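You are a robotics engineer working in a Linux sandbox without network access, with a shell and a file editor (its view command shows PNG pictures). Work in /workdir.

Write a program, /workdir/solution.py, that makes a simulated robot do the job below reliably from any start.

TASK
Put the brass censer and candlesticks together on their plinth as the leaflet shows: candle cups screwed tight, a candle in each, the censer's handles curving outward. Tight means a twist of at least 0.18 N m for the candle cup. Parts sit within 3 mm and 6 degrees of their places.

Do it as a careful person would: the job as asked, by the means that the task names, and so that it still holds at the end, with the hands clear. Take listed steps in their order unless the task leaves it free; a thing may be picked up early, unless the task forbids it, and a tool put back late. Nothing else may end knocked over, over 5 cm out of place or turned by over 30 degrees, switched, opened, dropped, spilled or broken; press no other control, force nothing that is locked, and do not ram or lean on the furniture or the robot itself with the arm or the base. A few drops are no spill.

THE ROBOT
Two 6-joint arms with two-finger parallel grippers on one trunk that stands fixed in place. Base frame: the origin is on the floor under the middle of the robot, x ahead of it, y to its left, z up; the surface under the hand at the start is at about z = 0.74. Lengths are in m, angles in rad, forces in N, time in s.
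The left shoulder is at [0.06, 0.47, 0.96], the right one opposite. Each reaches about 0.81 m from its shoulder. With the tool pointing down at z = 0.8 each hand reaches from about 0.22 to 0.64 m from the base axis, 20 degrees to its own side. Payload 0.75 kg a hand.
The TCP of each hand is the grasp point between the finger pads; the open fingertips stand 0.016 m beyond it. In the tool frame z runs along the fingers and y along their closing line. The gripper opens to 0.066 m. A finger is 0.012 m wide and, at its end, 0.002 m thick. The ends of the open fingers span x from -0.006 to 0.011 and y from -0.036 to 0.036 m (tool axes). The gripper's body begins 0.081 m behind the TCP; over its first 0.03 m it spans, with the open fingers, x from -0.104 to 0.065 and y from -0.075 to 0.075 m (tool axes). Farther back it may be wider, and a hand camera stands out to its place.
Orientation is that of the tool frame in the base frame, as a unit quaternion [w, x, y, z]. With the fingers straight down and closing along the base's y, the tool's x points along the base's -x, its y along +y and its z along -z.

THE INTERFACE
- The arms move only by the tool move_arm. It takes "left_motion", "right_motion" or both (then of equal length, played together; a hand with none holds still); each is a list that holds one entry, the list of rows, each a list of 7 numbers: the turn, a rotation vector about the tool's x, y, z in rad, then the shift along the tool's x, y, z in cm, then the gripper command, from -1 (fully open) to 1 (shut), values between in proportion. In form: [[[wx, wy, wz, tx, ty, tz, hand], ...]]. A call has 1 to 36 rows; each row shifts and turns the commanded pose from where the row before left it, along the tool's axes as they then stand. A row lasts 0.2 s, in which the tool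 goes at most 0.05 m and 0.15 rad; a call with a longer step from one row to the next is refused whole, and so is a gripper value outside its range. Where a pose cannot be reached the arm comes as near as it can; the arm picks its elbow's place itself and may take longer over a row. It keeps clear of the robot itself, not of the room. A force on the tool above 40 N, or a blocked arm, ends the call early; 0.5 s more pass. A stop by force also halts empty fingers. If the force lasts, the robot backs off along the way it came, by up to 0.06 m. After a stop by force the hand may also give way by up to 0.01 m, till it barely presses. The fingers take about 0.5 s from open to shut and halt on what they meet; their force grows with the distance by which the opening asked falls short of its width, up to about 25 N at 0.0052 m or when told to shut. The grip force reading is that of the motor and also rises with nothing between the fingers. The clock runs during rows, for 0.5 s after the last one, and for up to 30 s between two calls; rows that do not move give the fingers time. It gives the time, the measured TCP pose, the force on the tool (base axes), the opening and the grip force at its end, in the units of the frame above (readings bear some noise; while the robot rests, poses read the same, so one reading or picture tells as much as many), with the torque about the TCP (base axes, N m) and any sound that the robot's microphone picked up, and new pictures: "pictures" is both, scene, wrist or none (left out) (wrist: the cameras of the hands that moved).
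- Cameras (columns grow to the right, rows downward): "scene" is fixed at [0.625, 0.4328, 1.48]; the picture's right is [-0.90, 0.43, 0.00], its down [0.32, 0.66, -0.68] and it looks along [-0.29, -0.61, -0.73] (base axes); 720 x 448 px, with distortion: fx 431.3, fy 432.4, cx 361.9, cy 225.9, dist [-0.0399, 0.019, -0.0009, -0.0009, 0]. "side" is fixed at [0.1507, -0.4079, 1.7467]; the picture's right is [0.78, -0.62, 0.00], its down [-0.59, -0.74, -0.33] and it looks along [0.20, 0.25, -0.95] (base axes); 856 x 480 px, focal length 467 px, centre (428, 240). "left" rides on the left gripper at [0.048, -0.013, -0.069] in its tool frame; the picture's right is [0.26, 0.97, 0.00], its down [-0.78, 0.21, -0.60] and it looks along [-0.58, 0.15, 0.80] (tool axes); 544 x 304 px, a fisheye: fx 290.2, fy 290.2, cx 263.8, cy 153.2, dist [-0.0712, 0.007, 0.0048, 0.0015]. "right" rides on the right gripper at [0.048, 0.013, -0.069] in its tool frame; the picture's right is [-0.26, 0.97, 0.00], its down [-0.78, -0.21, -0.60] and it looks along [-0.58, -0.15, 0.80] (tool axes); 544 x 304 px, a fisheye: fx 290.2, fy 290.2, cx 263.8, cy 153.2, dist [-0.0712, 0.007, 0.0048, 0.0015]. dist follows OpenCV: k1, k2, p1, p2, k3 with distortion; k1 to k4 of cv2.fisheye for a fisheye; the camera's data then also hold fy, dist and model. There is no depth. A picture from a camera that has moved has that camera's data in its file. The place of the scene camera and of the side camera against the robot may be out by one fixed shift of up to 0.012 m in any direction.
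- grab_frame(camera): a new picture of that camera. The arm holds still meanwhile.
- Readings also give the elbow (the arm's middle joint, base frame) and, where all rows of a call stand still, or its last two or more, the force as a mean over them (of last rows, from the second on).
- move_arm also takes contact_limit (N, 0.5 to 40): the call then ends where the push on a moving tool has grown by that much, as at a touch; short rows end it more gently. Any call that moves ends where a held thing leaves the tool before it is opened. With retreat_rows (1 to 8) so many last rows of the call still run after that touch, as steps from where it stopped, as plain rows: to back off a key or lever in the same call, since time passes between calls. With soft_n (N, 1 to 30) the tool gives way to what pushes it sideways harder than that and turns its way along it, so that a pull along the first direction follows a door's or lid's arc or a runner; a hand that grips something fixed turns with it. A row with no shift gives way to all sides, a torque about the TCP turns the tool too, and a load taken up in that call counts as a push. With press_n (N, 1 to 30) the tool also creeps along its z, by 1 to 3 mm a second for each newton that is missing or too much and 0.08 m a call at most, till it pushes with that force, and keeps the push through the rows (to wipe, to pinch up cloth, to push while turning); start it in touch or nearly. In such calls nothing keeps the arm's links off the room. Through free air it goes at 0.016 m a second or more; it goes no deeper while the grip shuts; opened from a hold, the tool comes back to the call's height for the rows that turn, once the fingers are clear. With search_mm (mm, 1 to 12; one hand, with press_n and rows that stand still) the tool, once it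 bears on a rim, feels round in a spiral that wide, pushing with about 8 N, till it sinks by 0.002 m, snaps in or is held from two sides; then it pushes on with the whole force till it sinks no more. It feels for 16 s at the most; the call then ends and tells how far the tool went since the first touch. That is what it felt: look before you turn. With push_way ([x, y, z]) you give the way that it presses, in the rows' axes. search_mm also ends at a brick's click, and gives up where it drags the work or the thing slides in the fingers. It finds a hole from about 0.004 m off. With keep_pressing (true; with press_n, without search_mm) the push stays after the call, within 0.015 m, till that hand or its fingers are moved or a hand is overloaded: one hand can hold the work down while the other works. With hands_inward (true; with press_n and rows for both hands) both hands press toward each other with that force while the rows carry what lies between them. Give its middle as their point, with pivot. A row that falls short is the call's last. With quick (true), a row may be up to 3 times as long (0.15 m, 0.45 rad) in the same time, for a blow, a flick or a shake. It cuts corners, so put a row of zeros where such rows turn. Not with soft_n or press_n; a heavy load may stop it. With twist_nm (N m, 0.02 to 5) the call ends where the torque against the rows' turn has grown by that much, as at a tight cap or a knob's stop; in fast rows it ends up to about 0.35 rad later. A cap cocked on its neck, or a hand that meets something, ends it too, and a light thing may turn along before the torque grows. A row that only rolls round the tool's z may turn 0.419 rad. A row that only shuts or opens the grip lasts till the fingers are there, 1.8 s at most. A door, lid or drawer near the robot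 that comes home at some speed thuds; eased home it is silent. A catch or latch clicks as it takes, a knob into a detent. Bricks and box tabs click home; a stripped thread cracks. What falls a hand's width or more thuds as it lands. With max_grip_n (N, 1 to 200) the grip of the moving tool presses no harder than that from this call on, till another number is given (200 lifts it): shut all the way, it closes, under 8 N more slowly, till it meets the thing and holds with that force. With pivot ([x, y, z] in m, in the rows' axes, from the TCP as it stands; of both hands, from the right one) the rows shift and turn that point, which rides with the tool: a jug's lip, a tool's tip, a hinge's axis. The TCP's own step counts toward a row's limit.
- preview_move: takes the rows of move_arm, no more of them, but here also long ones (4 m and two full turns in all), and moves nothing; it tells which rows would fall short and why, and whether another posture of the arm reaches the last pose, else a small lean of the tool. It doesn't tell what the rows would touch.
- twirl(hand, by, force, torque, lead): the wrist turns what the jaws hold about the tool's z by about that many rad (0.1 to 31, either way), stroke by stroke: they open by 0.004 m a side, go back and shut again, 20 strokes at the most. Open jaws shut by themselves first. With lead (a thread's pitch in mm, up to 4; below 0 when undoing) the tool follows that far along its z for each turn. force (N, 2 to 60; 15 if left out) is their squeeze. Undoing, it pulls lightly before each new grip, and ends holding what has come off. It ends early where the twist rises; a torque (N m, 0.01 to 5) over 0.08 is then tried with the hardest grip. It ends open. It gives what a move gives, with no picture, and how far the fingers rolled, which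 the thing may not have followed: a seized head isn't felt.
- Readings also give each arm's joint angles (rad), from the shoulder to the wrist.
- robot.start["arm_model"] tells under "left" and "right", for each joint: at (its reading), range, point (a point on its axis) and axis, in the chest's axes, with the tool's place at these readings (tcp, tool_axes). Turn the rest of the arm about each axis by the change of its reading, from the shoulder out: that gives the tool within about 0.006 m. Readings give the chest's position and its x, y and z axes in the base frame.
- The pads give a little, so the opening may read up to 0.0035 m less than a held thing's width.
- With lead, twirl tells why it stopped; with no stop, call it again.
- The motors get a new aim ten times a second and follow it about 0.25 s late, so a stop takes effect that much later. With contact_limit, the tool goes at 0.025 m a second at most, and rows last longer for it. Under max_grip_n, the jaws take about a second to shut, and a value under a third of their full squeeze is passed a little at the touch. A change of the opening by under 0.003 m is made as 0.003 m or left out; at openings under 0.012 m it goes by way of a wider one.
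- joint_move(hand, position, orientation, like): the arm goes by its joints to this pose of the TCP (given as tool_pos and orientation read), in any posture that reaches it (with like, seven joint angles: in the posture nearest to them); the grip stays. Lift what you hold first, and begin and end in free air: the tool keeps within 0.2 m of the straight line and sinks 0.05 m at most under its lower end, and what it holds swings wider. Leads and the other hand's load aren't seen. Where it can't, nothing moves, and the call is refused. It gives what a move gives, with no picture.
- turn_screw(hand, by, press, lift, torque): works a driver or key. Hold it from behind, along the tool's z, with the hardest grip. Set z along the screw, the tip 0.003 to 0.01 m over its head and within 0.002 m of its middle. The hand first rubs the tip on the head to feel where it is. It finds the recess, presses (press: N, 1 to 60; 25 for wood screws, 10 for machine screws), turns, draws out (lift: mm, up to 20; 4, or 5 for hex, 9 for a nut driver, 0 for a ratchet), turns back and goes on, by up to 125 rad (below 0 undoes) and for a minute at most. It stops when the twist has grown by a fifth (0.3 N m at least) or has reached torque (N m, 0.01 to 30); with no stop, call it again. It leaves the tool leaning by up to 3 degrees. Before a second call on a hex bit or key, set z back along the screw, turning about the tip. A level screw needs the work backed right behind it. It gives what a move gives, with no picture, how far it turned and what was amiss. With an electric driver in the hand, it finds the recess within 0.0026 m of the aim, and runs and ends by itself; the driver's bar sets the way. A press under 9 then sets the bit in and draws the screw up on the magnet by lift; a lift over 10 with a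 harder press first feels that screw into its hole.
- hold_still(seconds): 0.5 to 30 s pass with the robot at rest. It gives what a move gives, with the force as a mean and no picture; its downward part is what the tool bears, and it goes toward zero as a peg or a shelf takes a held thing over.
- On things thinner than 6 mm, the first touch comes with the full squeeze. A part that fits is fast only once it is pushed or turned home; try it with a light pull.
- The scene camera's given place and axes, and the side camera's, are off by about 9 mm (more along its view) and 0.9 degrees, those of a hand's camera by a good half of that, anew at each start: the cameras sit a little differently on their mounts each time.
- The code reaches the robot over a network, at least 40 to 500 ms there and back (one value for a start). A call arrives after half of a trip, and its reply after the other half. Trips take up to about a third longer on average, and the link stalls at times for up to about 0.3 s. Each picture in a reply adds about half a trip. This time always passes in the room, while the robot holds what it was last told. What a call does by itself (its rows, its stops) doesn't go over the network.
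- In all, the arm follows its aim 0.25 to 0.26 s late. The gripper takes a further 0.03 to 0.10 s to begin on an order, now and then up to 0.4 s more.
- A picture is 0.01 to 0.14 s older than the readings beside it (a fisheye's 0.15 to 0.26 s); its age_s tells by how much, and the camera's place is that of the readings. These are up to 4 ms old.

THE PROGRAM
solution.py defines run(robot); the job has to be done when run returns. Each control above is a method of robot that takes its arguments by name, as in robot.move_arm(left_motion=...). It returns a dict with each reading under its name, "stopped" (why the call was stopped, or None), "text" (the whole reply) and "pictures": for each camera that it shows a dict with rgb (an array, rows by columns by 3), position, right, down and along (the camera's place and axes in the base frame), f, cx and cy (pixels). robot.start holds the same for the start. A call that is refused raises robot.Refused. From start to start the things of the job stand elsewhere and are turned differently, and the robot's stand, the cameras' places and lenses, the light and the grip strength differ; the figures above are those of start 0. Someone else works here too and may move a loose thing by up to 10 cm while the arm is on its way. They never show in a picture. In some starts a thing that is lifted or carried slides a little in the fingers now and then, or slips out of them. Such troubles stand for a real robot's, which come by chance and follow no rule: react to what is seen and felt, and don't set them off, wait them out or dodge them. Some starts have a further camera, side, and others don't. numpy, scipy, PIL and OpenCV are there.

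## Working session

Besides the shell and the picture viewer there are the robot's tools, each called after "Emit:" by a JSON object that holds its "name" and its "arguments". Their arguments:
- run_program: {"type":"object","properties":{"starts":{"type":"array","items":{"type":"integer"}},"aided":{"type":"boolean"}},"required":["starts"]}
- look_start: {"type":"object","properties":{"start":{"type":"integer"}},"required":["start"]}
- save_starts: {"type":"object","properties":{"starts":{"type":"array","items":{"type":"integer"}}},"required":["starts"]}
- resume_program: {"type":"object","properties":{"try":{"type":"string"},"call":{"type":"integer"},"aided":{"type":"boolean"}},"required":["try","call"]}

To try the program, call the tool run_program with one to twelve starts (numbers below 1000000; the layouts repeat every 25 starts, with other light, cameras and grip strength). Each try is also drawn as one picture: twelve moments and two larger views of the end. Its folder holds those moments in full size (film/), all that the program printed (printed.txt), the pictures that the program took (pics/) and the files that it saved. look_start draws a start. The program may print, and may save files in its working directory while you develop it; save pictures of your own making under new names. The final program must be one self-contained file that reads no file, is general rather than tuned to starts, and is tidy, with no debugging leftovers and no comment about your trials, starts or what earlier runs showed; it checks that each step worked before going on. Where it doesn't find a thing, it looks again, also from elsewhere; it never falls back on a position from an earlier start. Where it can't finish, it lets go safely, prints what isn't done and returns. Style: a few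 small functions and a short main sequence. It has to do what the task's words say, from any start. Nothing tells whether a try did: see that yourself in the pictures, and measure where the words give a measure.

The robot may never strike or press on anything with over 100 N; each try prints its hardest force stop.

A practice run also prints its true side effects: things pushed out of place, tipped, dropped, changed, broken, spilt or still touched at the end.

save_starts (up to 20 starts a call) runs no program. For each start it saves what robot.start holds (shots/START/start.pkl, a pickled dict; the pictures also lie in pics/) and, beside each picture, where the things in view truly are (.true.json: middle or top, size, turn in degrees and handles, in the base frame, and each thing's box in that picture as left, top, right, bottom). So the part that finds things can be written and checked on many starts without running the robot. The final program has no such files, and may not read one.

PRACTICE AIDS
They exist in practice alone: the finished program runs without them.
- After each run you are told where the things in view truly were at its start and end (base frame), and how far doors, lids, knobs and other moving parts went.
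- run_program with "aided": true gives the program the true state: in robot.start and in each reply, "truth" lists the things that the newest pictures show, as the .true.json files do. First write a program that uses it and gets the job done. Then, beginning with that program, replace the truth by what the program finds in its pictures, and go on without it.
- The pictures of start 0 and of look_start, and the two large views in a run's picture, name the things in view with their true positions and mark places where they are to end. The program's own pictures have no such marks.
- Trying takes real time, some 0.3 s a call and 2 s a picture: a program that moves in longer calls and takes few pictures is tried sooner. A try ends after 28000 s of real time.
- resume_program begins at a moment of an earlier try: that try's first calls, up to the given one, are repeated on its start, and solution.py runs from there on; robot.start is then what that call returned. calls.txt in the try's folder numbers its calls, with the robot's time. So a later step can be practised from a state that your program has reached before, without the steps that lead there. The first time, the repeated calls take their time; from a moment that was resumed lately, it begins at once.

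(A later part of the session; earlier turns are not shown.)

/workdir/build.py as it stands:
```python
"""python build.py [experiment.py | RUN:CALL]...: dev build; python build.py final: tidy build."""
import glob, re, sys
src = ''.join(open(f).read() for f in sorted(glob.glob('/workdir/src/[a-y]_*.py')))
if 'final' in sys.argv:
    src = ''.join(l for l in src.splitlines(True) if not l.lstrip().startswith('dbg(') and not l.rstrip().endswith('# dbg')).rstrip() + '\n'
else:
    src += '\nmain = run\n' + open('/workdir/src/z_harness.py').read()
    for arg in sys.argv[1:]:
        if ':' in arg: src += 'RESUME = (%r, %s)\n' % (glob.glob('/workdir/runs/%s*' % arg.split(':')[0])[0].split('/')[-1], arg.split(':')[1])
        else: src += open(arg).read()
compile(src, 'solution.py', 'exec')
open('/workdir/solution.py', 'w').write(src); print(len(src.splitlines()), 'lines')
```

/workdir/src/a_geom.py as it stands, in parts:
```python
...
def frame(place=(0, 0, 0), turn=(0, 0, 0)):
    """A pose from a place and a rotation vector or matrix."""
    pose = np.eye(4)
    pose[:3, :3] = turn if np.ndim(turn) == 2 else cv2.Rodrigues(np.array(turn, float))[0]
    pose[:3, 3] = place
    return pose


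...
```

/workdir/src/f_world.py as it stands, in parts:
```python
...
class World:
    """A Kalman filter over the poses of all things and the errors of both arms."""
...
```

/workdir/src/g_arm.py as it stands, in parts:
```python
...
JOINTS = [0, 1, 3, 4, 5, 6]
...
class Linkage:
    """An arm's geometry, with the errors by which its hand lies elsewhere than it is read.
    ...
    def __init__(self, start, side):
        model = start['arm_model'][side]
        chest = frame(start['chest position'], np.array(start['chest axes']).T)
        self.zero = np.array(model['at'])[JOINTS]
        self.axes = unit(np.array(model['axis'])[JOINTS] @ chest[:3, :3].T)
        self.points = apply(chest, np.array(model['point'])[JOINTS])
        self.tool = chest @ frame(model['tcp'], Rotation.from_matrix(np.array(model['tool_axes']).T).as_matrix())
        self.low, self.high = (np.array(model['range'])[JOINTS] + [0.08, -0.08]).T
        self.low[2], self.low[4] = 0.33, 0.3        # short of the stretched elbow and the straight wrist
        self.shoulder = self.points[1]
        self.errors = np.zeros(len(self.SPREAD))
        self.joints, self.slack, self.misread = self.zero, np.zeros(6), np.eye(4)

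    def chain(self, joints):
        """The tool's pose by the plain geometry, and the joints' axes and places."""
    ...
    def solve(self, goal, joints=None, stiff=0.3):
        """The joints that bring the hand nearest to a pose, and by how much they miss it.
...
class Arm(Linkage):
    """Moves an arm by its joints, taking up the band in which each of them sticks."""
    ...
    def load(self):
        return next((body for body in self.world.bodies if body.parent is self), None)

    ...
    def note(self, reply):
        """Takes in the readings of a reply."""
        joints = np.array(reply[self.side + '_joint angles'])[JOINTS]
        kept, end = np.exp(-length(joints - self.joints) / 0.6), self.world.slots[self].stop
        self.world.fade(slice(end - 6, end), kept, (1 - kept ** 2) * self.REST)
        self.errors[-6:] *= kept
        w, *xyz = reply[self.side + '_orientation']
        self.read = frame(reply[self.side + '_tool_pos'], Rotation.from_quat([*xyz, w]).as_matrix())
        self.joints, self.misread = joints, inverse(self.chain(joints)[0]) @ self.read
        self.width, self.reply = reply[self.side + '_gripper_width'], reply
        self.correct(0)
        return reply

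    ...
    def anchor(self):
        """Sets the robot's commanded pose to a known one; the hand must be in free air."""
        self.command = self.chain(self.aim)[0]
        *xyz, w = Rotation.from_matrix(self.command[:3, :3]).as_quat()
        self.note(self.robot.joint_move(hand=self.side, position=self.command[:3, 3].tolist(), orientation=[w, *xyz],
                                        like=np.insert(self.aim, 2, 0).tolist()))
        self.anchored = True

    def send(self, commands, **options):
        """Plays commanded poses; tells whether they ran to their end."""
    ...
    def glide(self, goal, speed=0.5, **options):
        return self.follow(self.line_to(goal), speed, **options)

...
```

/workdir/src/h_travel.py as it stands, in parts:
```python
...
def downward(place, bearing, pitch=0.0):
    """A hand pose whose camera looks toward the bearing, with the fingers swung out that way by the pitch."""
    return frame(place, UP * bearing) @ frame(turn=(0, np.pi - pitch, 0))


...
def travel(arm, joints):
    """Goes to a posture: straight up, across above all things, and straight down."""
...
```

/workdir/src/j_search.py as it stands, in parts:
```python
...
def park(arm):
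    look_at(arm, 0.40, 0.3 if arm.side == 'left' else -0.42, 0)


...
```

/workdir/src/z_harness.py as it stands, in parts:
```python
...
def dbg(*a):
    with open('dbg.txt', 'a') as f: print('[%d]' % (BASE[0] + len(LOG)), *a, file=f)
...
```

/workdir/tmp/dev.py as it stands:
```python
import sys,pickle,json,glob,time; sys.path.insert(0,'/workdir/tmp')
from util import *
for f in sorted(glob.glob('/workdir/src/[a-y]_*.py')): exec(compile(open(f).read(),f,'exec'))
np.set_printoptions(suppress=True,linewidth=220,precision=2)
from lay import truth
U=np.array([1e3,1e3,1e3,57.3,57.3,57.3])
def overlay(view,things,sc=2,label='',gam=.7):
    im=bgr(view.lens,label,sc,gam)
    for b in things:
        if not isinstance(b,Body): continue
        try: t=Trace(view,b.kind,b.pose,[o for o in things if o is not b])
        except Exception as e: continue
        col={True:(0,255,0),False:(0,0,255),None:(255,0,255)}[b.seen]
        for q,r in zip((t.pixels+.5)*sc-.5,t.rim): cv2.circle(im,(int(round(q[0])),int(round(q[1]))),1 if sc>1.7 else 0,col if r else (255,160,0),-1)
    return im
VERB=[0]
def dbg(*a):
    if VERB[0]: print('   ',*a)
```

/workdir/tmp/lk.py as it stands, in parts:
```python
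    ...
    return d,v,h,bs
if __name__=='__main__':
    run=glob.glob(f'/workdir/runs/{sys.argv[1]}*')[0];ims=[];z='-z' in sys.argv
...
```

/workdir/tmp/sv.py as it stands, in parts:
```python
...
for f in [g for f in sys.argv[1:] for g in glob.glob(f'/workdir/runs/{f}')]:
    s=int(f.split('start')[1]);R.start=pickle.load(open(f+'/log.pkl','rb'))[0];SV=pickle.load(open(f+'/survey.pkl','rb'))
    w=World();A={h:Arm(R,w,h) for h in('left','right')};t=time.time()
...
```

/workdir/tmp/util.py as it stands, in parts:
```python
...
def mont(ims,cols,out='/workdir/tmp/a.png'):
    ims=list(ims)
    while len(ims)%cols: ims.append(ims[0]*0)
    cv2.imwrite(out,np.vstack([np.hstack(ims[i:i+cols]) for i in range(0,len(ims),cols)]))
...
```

```bash
cd /workdir; cat > tmp/d.sh <<'E'
#!/bin/bash
# d.sh run from to
awk -v a=${2:-0} -v b=${3:-99999} '{n=$1; gsub(/[\[\]]/,"",n); if (n+0>=a && n+0<=b || $1 !~ /^\[/) print}' /workdir/runs/$1*/dbg.txt | grep -v "match\|travel h" | sed -E 's/ +/ /g; s/\[ /[/g; s/([0-9]\.[0-9])[0-9]+/\1/g' | cut -c1-150
E
chmod +x tmp/d.sh; tmp/d.sh 012 0 | grep -v " look "
```

```text
[15] tuned left [5.6 29. 17. 8.8 9.6 8. ] 1.0
[31] tuned right [5.6 24. 15. 8.8 9.6 8. ] 0.9
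[57] rack handle [0.1 0.8]
[57] rack handle [0.0 0.8]
[76] rack candle [0.5 0.5]
[76] rack candle [0.5 0.5]
[89] state saved pedestal
[89] plan right pedestal pitch 0 strain 0.0
[98] pick off [-2.3 -0.8 -0.3 -0.0 0.2 0.1 ]
[100] closed 15.6 25.0 [-0.7 0.0 0.2 0. 0.1 -0. ]
[102] in hand True [-3.1 0.5 -0.6 -0.5 -4.9 -0.3] 15.6
[108] hover off [-1.8 0.0 -8.2 -0.0 0.5 -0.1]
[110] hover off [0.0 -0.0 0.7 -0. -0.1 0.3]
[112] hover off [2. 1.3 6.8 0.4 -0.5 -0.4]
[113] down 8 [0.7 -0.3 9.8 0.2 -0.1 0.0] [-2.7, -1.7, 0.5]
[114] down 6 [1.5 0.6 6.6 0.0 -0.1 0. ] [-12.9, -9.9, -1.0]
[115] down 4 [0.8 0.0 4.5 0. -0.0 -0.1] [7.2, 3.5, 4.8]
[116] down 1 [1.2 -0.0 4.2 0.1 -0.0 0.1] [4.9, 0.9, 6.1]
[117] down 0 [2.4 -0.4 2.6 0.3 -0.5 -0.1] [11.3, 4.4, 13.2]
[118] down -3 [3.2 0.0 2.4 0.2 -0.7 -0.2] [-12.6, -11.2, 11.3]
[119] seated [2.3 -0.5 1.5 -3.6 -3.6 -0.7]
[121] released [2.3 -0.4 2.6 -2.3 -5.0 -1.1]
[123] left True [2.1 -0.4 2.6 -1.6 -4.5 -1.1]
[123] state saved bowl
[123] plan right bowl pitch 0 strain 0.1
[132] pick off [-1.7 -1.9 0.5 -0.0 0.3 -0.0]
[134] closed 52.0 25.0 [-0.6 -0.9 0.2 -0.3 0.1 0.1]
[136] in hand True [0.2 0.0 0.0 0.1 -0.2 0.0] 52.0
[142] hover off [-0.7 -0.7 -8.6 -0.5 0.7 0.6]
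[144] hover off [-0.2 2.0 -0.0 0.4 0.4 0.3 ]
[146] hover off [2.0 -1.7 1.3 0.0 -0.3 0.0]
[147] down 15 [-0.1 0.7 17.6 0.1 -0.2 -0.3] [5.9, 3.2, -0.5]
[148] down 13 [0.1 1.3 16.9 0.4 -0.2 0.0] [-3.0, -2.2, 1.3]
[149] down 11 [1.9 -0.9 12.0 -0.0 -0.4 -0.2] [-4.4, -2.8, 0.6]
[150] down 8 [0.5 -0.0 8.0 0.0 0.1 0.6] [-1.9, -1.9, 0.7]
[151] down 0 [1.2 0.6 3.7 -0.1 -0.3 0.1] [5.4, 3.7, 8.6]
[152] down -3 [3.3 1.2 1.7 0.7 -0.5 -0.3] [8.4, 4.2, 13.3]
[153] seated [1.8 0.1 0.4 -0.0 2.7 -0.5]
[155] released [0.2 0.2 -0.0 1.0 8.5 -0.5]
[157] left True [0.3 0.2 -0.0 1.0 8.4 -0.1]
[157] state saved handle
[157] plan right handle pitch 0 strain 1.1
[166] pick off [1.8 -0.7 -1.2 -0.1 -0.3 0.2]
[168] closed 11.0 24.7 [0.5 -0.0 -0.1 0. -0. 0.1]
[170] in hand False [0. 0. 0. 0. 0. 0.] 11.0
[177] hover off [0.3 -0.7 -3.1 -2.2 0.5 1.8 ]
[179] hover off [-0.9 1.0 -8.5 -0.2 0.8 -0.9]
[181] hover off [0.9 -0.5 -0.8 0.0 0.1 -1.5]
[182] down 17 [-0.3 0.2 17.0 -0.0 -0.0 -0.0] [17.0, 13.4, -0.8]
[183] down 15 [0.0 1.0 16.3 0.2 -0.0 0.4] [7.0, 5.6, 2.4]
[184] down 13 [1.0 -1.2 13.9 0.0 -0.1 -0. ] [1.4, 1.7, 1.7]
[185] down 10 [-1.2 1.2 13.1 0.2 0.1 -0.2] [-6.5, -6.1, 0.6]
[186] down 0 [1.5 1.1 3.5 0.3 -0.4 0.3] [5.6, 5.4, 5.7]
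[187] down -3 [1.2 2.1 0.8 0.4 -0.6 -0.5] [-7.9, -5.3, 4.4]
[188] seated [0.8 0.8 -0.0 0.7 -0.8 -0.9 ]
[190] released [0.7 0.9 -1.7 1.5 4.7 -1.1]
[192] left True [0.6 1.0 -1.9 0.9 5.2 -1.3 ]
[192] state saved handle
[192] plan right handle pitch 0 strain 0.5
[201] pick off [1.3 0.2 -0.3 0.0 0.1 0.0]
[202] closed 11.0 24.8 [0.2 -0.7 -0.3 -0.0 -0.0 -0.5]
[204] in hand True [-0.2 0.2 -0.2 0.1 -0.6 0.3] 11.0
[210] hover off [-3.1 0.1 -7.1 -0.2 0.6 -0.0]
[212] hover off [0.6 -1.8 2.0 -0.2 -0.0 2.3]
[214] hover off [-1.0 3.4 2.3 0.6 0.1 -0.3]
[215] down 17 [2.0 -1.9 18.4 -0.0 -0.2 0.3] [1.6, 0.9, 4.3]
[216] down 15 [-0.6 1.6 15.9 0.1 -0.0 -0.0] [2.8, 2.1, 4.1]
[217] down 13 [0.2 -1.2 12.5 -0.2 0.0 -0.0] [1.9, 1.2, 3.4]
[218] down 10 [1.9 -0.9 11.6 0.0 -0.3 0.0] [7.6, 2.9, 11.2]
[219] down 0 [3.4 -1.1 9.1 0.2 -0.7 -0.1] [0.1, -2.4, 17.1]
[220] down -3 [4.2 2.4 7.2 0.9 -1.2 -0.2] [2.7, -1.0, 26.0]
[221] seated [6.0 1.5 7.9 -0.2 -2.4 -0.8]
[221] Traceback (most recent call last):
 File "solution.py", line 1379, in run
 try: main(Spy(robot))
 ~~~~^^^^^^^^^^^^
 File "solution.py", line 1333, in run
 job.fit_one(kind, bearer, seat)
 ~~~~~~~~~~~^^^^^^^^^^^^^^^^^^^^
 File "solution.py", line 1321, in fit_one
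 place(self.right, bearer, seat)
 ~~~~~^^^^^^^^^^^^^^^^^^^^^^^^^^
 File "solution.py", line 1252, in place
 raise Trouble('stuck')
<run_path>.Trouble: stuck
```

View /workdir/runs/012_start0/film.png

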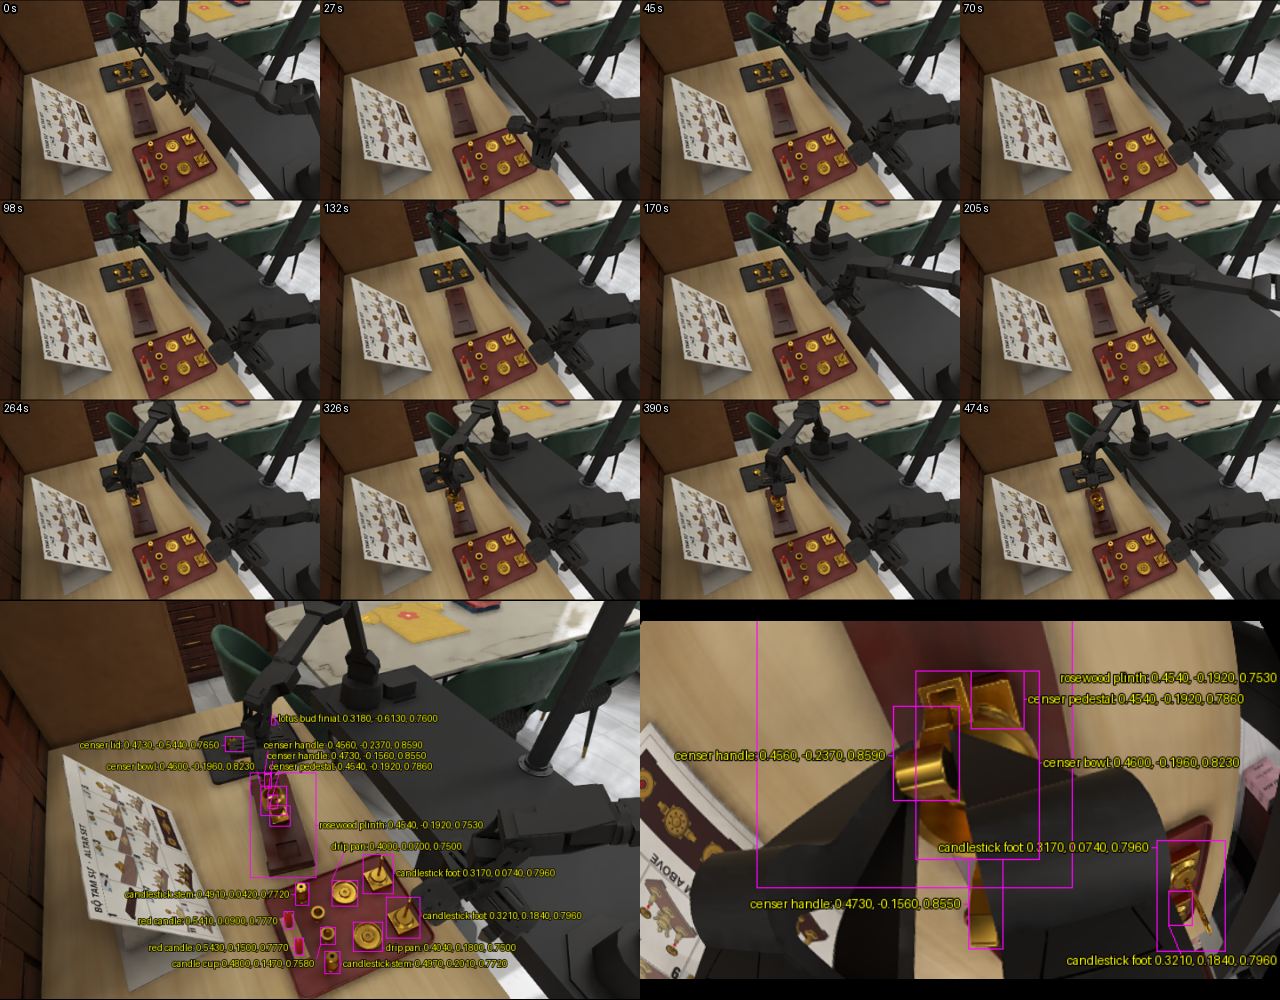

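```bash
cd /workdir; cat > tmp/jl.py <<'E'
# replay the log: aim joints by IK of commanded pose vs joints read
from dev import *
def replay(run,side):
    start,LOG=pickle.load(open(glob.glob(f'/workdir/runs/{run}*')[0]+'/log.pkl','rb'))
    l=Linkage(start,side);l.low=l.low-1;l.high=l.high+1;C=None;aim=l.zero;out=[]
    for n,(name,kw,r) in enumerate(LOG):
        rows=[]
        if name=='joint_move' and kw['hand']==side:
            w,*x=kw['orientation'];C=frame(kw['position'],Rotation.from_quat([*x,w]).as_matrix());aim=np.array(kw['like'])[JOINTS];rows=[aim]
        elif side+'_motion' in kw and C is not None:
            for row in kw[side+'_motion'][0]:
                C=C@frame(np.array(row[3:6])/100,row[:3]);aim=l.solve(C,aim)[0];rows.append(aim)
        else: continue
        out.append((n+1,np.array(rows),np.array(r[side+'_joint angles'])[JOINTS],r))
    return l,out
if __name__=='__main__':
    np.set_printoptions(formatter={'float':lambda x:'%4.0f'%x})
    l,out=replay(sys.argv[1],sys.argv[2]);a,b=int(sys.argv[3]),int(sys.argv[4])
    for (n0,r0,q0,_),(n,rows,q,r) in zip(out,out[1:]):
        if a<=n<=b and (abs(rows[-1]-r0[-1]).max()>1e-4 or (q!=q0).any()): print(n,'%2d'%len(rows),'da',np.clip((rows[-1]-r0[-1])*1e3,-999,999),'dq',np.clip((q-q0)*1000,-999,999),'lag',(rows[-1]-q)*1000)
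E
python tmp/jl.py 012 right 89 187
```

```text
90  5 da [-117   59  -47    9    1  -71] dq [-108   37  -33    3   10  -61] lag [  -3   -0  -12    3   -4   -6]
91 11 da [  -4  236  246  -14 -484   -5] dq [ -10  237  226   -2 -478  -20] lag [   2   -1    8  -10  -10    9]
93  7 da [   9   72   33   -7 -101   27] dq [   8   72   34  -12 -101   30] lag [   3   -1    6   -4  -10    6]
95  7 da [ -15   76   14   22  -86  -31] dq [ -10   73   19   11  -96  -19] lag [  -2    2    1    6   -1   -6]
96  1 da [  -0    0   -0    0    0   -0] dq [   0    0    2    0    0    0] lag [  -2    2   -1    6   -1   -6]
97  4 da [  -2   26  -17    5  -20   -9] dq [  -2   28  -11   12   -6  -14] lag [  -3    0   -6   -0  -15   -1]
98  1 da [  -0    0   -0    0    0   -0] dq [   0    2    0    0  -10    0] lag [  -3   -2   -6   -0   -5   -1]
99  4 da [  -2  -26   21  -10   11   -3] dq [  -3   -6   12  -14    3    0] lag [  -2  -22    2    4    3   -4]
100  4 da [  -0    0    0    0   -0   -0] dq [   0    0    2    0    2    2] lag [  -2  -22    0    4    1   -6]
101  8 da [   0 -100  -36   10  121   -2] dq [  -4  -90  -24   16  124  -13] lag [   2  -32  -12   -2   -2    5]
102  1 da [  -0    0   -0   -0    0    0] dq [   0    0   -2    0    0    0] lag [   2  -32  -10   -2   -2    5]
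103  5 da [  -0 -126  -50    0  176   -0] dq [   2 -124  -49    0  176    9] lag [   0  -34  -11   -2   -2   -4]
104 19 da [ 505  734 -999   55  439  622] dq [ 502  707 -999   54  428  615] lag [   3   -7  -21   -1    9    3]
105  4 da [  -9   23   24    2  -36  -11] dq [  -6   26    4    2  -19  -11] lag [   0  -10   -1   -1   -9    3]
107  8 da [  37  -56  102    1  -78   27] dq [  33  -11   98    1  -82   25] lag [   4  -55    3   -1   -5    5]
108  1 da [   0    0   -0   -0    0    0] dq [   0   -2    0    0    0    0] lag [   4  -53    3   -1   -5    5]
109  4 da [   0    0    5  -14  -14   -9] dq [   1    0    5   -8  -12   -6] lag [   3  -53    3   -7   -6    2]
110  1 da [  -0   -0    0    0   -0   -0] dq [   0   -1    2    0    0    0] lag [   3  -52    1   -7   -6    2]
111  5 da [  -6   38    3   11  -15   11] dq [  -1    0    1    3  -14   11] lag [  -3  -14    3    1   -8    2]
113  6 da [  -0   17    2    0   -7  -16] dq [  -2   12    7    2  -11  -12] lag [  -1  -10   -2   -1   -4   -2]
114  5 da [   7    9  -16  -10   -2   12] dq [   2   10   -8   -4    0    5] lag [   5  -11  -10   -7   -5    5]
115  4 da [  -0    2   22   10   -6   -9] dq [   0    2    3    2   -3    0] lag [   5  -11    9    2   -8   -4]
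116  3 da [   1    5    5    1   -8   -3] dq [   0    0    2    0   -4   -5] lag [   5   -7   12    2  -12   -1]
117  5 da [   1    6    5   -9   -9   13] dq [  -4   -2    9    0  -14    1] lag [  11    1    8   -7   -7   11]
118  5 da [   4   13  -17   -0   -0    1] dq [   2    2   -2   -3   -3    6] lag [  12   12   -8   -4   -4    6]
119  1 da [  -0    0   -0   -0    0    0] dq [   0    0    0    0    1    0] lag [  12   12   -8   -4   -5    6]
120  4 da [  -0    0   -0   -0    0    0] dq [   0    0   -2    0    6    0] lag [  12   12   -6   -4  -11    6]
121  1 da [  -0    0   -0   -0    0   -0] dq [   0    0   -2    0    0    0] lag [  12   12   -4   -4  -11    6]
122  7 da [ -12 -109  -37   -5   98    0] dq [  -2  -49  -33    0   87    1] lag [   2  -47   -8   -9   -1    5]
123  1 da [   0    0   -0   -0    0    0] dq [   0   -1   -2    0    2    0] lag [   2  -46   -6   -9   -3    5]
124 18 da [-830 -463  756  -54 -373 -999] dq [-829 -482  749  -58 -370 -999] lag [   1  -28    1   -5   -5    3]
125  4 da [   7   43  -23   13   16   14] dq [   4   19  -14   10   14   17] lag [   4   -4   -8   -2   -3   -0]
126  1 da [  -0    0   -0    0    0   -0] dq [   1    0   -2    0    0    0] lag [   3   -4   -6   -2   -3   -0]
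127  7 da [  -0   55   53  -22 -109  -10] dq [   0   52   44  -14 -105  -16] lag [   3   -1    3  -10   -7    6]
128  1 da [   0    0   -0   -0    0    0] dq [   0    0    2    0    0    0] lag [   3   -1    1  -10   -7    6]
129  6 da [  -7   58    8   -0  -64   21] dq [  -5   60    7    0  -58   14] lag [   1   -3    3  -10  -13   13]
130  1 da [   0    0   -0    0    0    0] dq [   0    0    0    0   -1    0] lag [   1   -3    3  -10  -12   13]
131  4 da [   9   15    4   10  -24   -9] dq [   9   17    2    4  -28    2] lag [   2   -4    4   -4   -8    2]
133  4 da [ -11  -26    1  -11   16   -3] dq [ -12    0    1   -4    7   -7] lag [   2  -30    4  -11    1    6]
134  4 da [   0    0   -0   -0    0    0] dq [   1   -2    2  -10    1    7] lag [   1  -28    2   -1    0   -1]
135  8 da [   0  -77  -35   11   97   -3] dq [   0  -64  -23   10   93   -7] lag [   1  -41  -10   -0    4    3]
136  1 da [  -0    0   -0    0    0   -0] dq [   0    0   -1    0    2    0] lag [   1  -41   -9   -0    2    3]
137  7 da [   6 -150  -84    2  234   -3] dq [   7 -152  -77    0  232    7] lag [   1  -39  -16    2    4   -7]
138 18 da [ 824  519 -767   11  272  971] dq [ 819  494 -773   18  277  953] lag [   6  -14  -11   -5   -0   12]
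139  4 da [   5    1   21  -16  -14   10] dq [   7    2    8  -18   -7   21] lag [   4  -16    2   -4   -8    1]
141  9 da [  15  -62  107   20  -70  -23] dq [  17  -23  109   11  -73  -17] lag [   2  -54   -0    6   -5   -5]
142  1 da [  -0    0   -0    0    0    0] dq [   0    0    1    0    0    0] lag [   2  -54   -1    6   -5   -5]
143  4 da [  -0   -8   19    1  -27   19] dq [   0   -7   14   10  -23    3] lag [   2  -56    4   -4   -8   11]
144  1 da [   0    0   -0   -0    0    0] dq [  -1   -2    0    0    0    0] lag [   3  -54    4   -4   -8   11]
145  4 da [   2   28   17  -21  -24   12] dq [   0    0   18  -17  -24   12] lag [   6  -25    3   -8   -8   12]
146  1 da [   0    0   -0   -0    0    0] dq [   0    0    1    0    0    0] lag [   6  -25    2   -8   -8   12]
147  5 da [   4    6    1   12   -2    3] dq [   7    0    4    3   -4   13] lag [   2  -19   -1    2   -6    2]
148  5 da [  -7    9    1    1   -6  -17] dq [  -4    0    2    4   -7  -13] lag [  -1  -10   -2   -2   -5   -2]
149  5 da [  -0   11    1  -13   -5   11] dq [   0    9    1  -11   -7    9] lag [  -1   -7   -2   -4   -3   -0]
150  5 da [   6    7    3   15   -4  -14] dq [   0    9    0   11   -3  -19] lag [   5  -10    1    0   -4    5]
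151  6 da [   2    9   13  -11  -23   22] dq [   4    7    6   -9  -14   16] lag [   3   -7    7   -2  -13   11]
152  5 da [  -8    8   11   16  -16  -12] dq [  -7   -2    8    9  -19   -2] lag [   2    3   10    5  -10    1]
153  1 da [  -0    0   -0    0    0   -0] dq [   0    0    0    0   -2    0] lag [   2    3   10    5   -8    1]
154  4 da [  -0    0   -0    0    0   -0] dq [   0    0    0    2    5    0] lag [   2    3   10    3  -13    1]
155  1 da [   0   -0   -0   -0    0    0] dq [   0    0   -1    0    0    0] lag [   2    3   11    3  -13    1]
156  7 da [   1  -98  -70   -8  103    6] dq [   0  -56  -42   -2   86    2] lag [   3  -40  -17   -3    4    6]
158 22 da [-567 -377  598   44 -196  999] dq [-564 -384  576   38 -182  999] lag [   0  -32    5    3   -9    8]
159  5 da [  -0   86   47    5  -98  -15] dq [  -2   54   50    4 -106   -5] lag [   2   -1    2    4   -2   -2]
160  1 da [  -0    0   -0   -0    0   -0] dq [   0    0    2    0    0    0] lag [   2   -1   -0    4   -2   -2]
161  7 da [  -2   56   24    6  -68   17] dq [   0   54   18   10  -60   10] lag [   0    1    5   -0  -10    4]
162  1 da [  -0    0   -0    0    0   -0] dq [   2    0    1    0   -1    2] lag [  -2    1    4   -0   -9    2]
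163  7 da [  -3   77   20    2  -89  -10] dq [  -7   79   19    2  -89  -12] lag [   2   -1    5   -1   -9    5]
164  1 da [   0    0   -0   -0    0    0] dq [   0    0    0    0   -2    0] lag [   2   -1    5   -1   -7    5]
165  6 da [   8   39    7  -12  -47   18] dq [   5   33   13   -2  -45   10] lag [   5    5   -1  -10   -9   12]
167  4 da [  -6    5  -18   -4   -7  -11] dq [  -2    7   -6   -8   -7   -5] lag [   1    3  -13   -6  -10    7]
168  4 da [   0    0   -0   -0    0    0] dq [   0    0   -1    0   -2    0] lag [   1    3  -12   -6   -8    7]
169  8 da [  -0  -98  -18   -3  101   13] dq [  -1  -63  -18   -7   92   14] lag [   2  -32  -11   -3    2    6]
170  1 da [   0    0   -0   -0    0    0] dq [   0   -2    0    0    0    0] lag [   2  -30  -11   -3    2    6]
171  8 da [   6 -181 -114   -6  296   12] dq [   7 -179 -115   -9  301   17] lag [   1  -32  -10    0   -4    1]
172 36 da [ 649  583 -885  -26  302 -999] dq [ 645  553 -878  -21  298 -999] lag [   5   -2  -18   -5    1    2]
173  1 da [  -0    0   -0    0    0   -0] dq [   0    0   -2    0    0    0] lag [   5   -2  -16   -5    1    2]
174  4 da [   4    6   -5   -6    4   17] dq [   4   10  -14   -4   12   14] lag [   5   -7   -7   -7   -7    6]
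175  1 da [  -0    0   -0    0    0   -0] dq [   0    0   -1    0    0    0] lag [   5   -7   -6   -7   -7    6]
176  7 da [ -21   13   26  -26   26  -89] dq [ -14   11   19  -33   18  -79] lag [  -2   -5    0    0    1   -5]
177  1 da [   0   -0    0   -0   -0    0] dq [   0    0    2    0    0    0] lag [  -2   -5   -2    0    1   -5]
178  7 da [ -10  -50   68   33  -84   26] dq [ -11   -9   62   30  -74   16] lag [  -2  -46    4    3   -9    5]
180  5 da [   0  -15   21  -15  -20  -22] dq [  -1  -14   20   -9  -19  -12] lag [  -1  -47    5   -3  -10   -5]
182  5 da [   9   -3   10   -2   -9  -23] dq [   5   -3    8   -2   -5  -23] lag [   3  -47    7   -3  -14   -5]
183  4 da [  -7   26    3   10   -6   -2] dq [  -2    0    2    2   -7   -7] lag [  -2  -21    9    5  -12   -0]
184  4 da [  -0    4    5  -11   -5   16] dq [  -2    0    9   -5   -9    9] lag [  -0  -17    5   -1   -9    6]
185  5 da [   8    7    1   10   -5    2] dq [   4    1    0    5    0    5] lag [   4  -11    5    3  -13    4]
186  6 da [  -6   15   18  -13  -32  -12] dq [  -4   11   16   -2  -33  -10] lag [   2   -7    7   -8  -12    2]
187  5 da [   0    9    7   -0   -7   13] dq [   4    0    8    0  -14   17] lag [  -2    2    6   -8   -5   -2]
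```

```bash
cd /workdir; cat > tmp/e3.py <<'E'
def main(robot):
    w=World();L,R=[Arm(robot,w,s) for s in('left','right')];out={}
    L.anchor();park(L);R.anchor()
    travel(R,R.solve(downward((.44,-.2,.86),0))[0]);R.glide(downward((.44,-.2,.84),0))
    def go(d,rows=1):
        R.aim=R.aim+np.array(d)/1000;R.send([R.chain(R.aim)[0]]*rows);return np.r_[R.aim,R.joints,R.read[:3,3]]
    out['all']=[go(np.array([1,2,1,1,1,1])*s) for s in [1]*25+[-1]*45+[1]*35]
    out['ww']=[go(np.array([1,0,0,0,1,0])*s) for s in [-1]*30+[1]*30]
    out['sh']=[go(np.array([0,6,0,0,0,0])*s,2) for s in [1]*4+[-1]*14+[1]*14]
    rng=np.random.default_rng(0)
    out['jump']=[go(np.array([12,0,0,16,16,0])*s+rng.normal(size=6)*[2,0,0,2,2,0]) for s in [1,-1]*15]
    pickle.dump(out,open('stairs.pkl','wb'))
E
python build.py tmp/e3.py
```

```text
1398 lines
```

Emit:
{"name": "run_program", "arguments": {"starts": [0]}}

```text
start 0: the program ran to its end; ended at 247 s after 235 calls; force stops 0; side effects: none; picture: runs/013_start0/film.png
truly, at the start (base frame, m): rosewood plinth middle [0.454, -0.192, 0.753], turned -100.0 degrees; candlestick foot middle [0.321, 0.184, 0.796], turned -92.0 degrees; candlestick stem middle [0.497, 0.201, 0.772], turned -92.0 degrees; drip pan middle [0.404, 0.18, 0.75], turned -92.0 degrees; red candle middle [0.543, 0.15, 0.777], turned -92.0 degrees; candlestick foot middle [0.317, 0.074, 0.796], turned -92.0 degrees; candlestick stem middle [0.491, 0.042, 0.772], turned -92.0 degrees; drip pan middle [0.4, 0.07, 0.75], turned -92.0 degrees; red candle middle [0.541, 0.09, 0.777], turned -92.0 degrees; censer pedestal middle [0.325, -0.451, 0.767], turned -93.0 degrees; censer bowl middle [0.39, -0.549, 0.769], turned -93.0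 degrees; censer handle middle [0.415, -0.449, 0.776], turned -93.0 degrees; censer handle middle [0.475, -0.452, 0.776], turned -93.0 degrees; censer lid middle [0.473, -0.543, 0.765], turned -48.0 degrees; lotus bud finial middle [0.319, -0.612, 0.76], turned 78.0 degrees; candle cup middle [0.48, 0.147, 0.758], turned -92.0 degrees
truly, at the end (base frame, m): rosewood plinth middle [0.454, -0.192, 0.753], turned -100.0 degrees; candlestick foot middle [0.321, 0.184, 0.796], turned -92.0 degrees; candlestick stem middle [0.497, 0.201, 0.772], turned -92.0 degrees; drip pan middle [0.404, 0.18, 0.75], turned -92.0 degrees; red candle middle [0.543, 0.15, 0.777], turned -92.0 degrees; candlestick foot middle [0.317, 0.074, 0.796], turned -92.0 degrees; candlestick stem middle [0.491, 0.042, 0.772], turned -92.0 degrees; drip pan middle [0.4, 0.07, 0.75], turned -92.0 degrees; red candle middle [0.541, 0.09, 0.777], turned -92.0 degrees; censer pedestal middle [0.325, -0.451, 0.767], turned -93.0 degrees; censer bowl middle [0.39, -0.549, 0.769], turned -93.0 degrees; censer handle middle [0.415, -0.449, 0.776], turned -93.0 degrees; censer handle middle [0.475, -0.452, 0.776], turned -93.0 degrees; censer lid middle [0.473, -0.543, 0.765], turned -48.0 degrees; lotus bud finial middle [0.319, -0.612, 0.76], turned 78.0 degrees; candle cup middle [0.48, 0.147, 0.758], turned -92.0 degrees
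real 135 s, cpu 1 s, calls 235
```

```bash
cd /workdir; cat > tmp/plot.py <<'E'
import cv2,numpy as np
COL=[(200,0,0),(0,0,220),(0,150,0),(0,150,220),(150,0,150),(0,0,0)]
def plot(series,label='',W=480,H=300,line=True):
    im=np.full((H,W,3),255,np.uint8);X=np.concatenate([s[0] for s in series]);Y=np.concatenate([s[1] for s in series])
    x0,x1,y0,y1=X.min(),X.max(),Y.min(),Y.max()
    P=lambda x,y:(int(15+(x-x0)/(x1-x0+1e-9)*(W-30)),int(H-15-(y-y0)/(y1-y0+1e-9)*(H-40)))
    if y0<0<y1: cv2.line(im,P(x0,0),P(x1,0),(200,200,200))
    for (x,y),c in zip(series,COL):
        p=[P(*v) for v in zip(x,y)]
        if line: cv2.polylines(im,[np.int32(p)],False,c)
        for v in p: cv2.circle(im,v,2,c,-1)
    cv2.putText(im,'%s x %.4g..%.4g y %.4g..%.4g'%(label,x0,x1,y0,y1),(3,14),0,.45,(0,0,0));im[-1]=0;im[:,-1]=0;return im
E
python - <<'E'
import sys;sys.path.insert(0,'/workdir/tmp')
from dev import *;from plot import *
o={k:np.array(v)*1000 for k,v in pickle.load(open('/workdir/runs/013_start0/stairs.pkl','rb')).items()}
ims=[]
for k,js in(('all',range(6)),('ww',(0,4)),('sh',(1,))):
    for j in js: ims.append(plot([(o[k][:,j]-o[k][0,j],o[k][:,6+j]-o[k][0,j])],f'{k} {j}'))
mont(ims,3)
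for j in(0,3,4): print((o['jump'][::2,j]-o['jump'][::2,6+j]).round(),(o['jump'][1::2,j]-o['jump'][1::2,6+j]).round())
print(o['ww'][:30,12:].T)
E
```

```text
[ 5.  3.  2.  2.  0. -0.  2.  2.  4.  4.  2.  5.  3. -1.  3.] [-1. -3.  0. -1. -2. -5. -2. -3. -1. -1. -4.  0. -2. -3. -5.]
[1. 4. 3. 2. 7. 6. 4. 6. 3. 4. 8. 1. 1. 4. 2.] [-3. -4. -3. -8. -2. -0. -3.  0. -1. -4. -2. -6. -2. -5. -3.]
[3. 5. 5. 4. 9. 4. 1. 9. 0. 6. 2. 8. 2. 6. 6.] [ -7. -10. -11.  -5. -12.  -5.   1.  -7.  -7.  -9.  -9.  -5.  -7.  -6.  -1.]
[[ 423.5  423.5  423.6  424.3  424.3  425.   424.9  424.9  424.9  425.3  425.3  425.4  425.8  426.1  426.4  426.5  427.4  427.6  428.2  428.4  429.2  431.7  431.6  431.5  431.7  432.1  432.4  432.6  432.9  432.9]
 [-200.4 -200.5 -200.6 -201.1 -201.1 -201.1 -201.2 -201.7 -201.8 -202.3 -202.4 -202.6 -202.7 -203.1 -203.5 -203.5 -204.  -203.9 -204.5 -204.5 -205.4 -204.5 -205.3 -205.4 -205.3 -205.6 -206.4 -206.7 -207.1 -207.2]
 [ 820.4  820.2  820.2  819.8  819.8  819.2  818.9  818.6  818.5  818.4  818.3  818.3  818.2  818.2  818.2  818.1  818.1  818.1  818.2  818.2  818.   818.1  817.5  817.3  817.1  816.8  816.8  816.7  816.7  816.7]]
```

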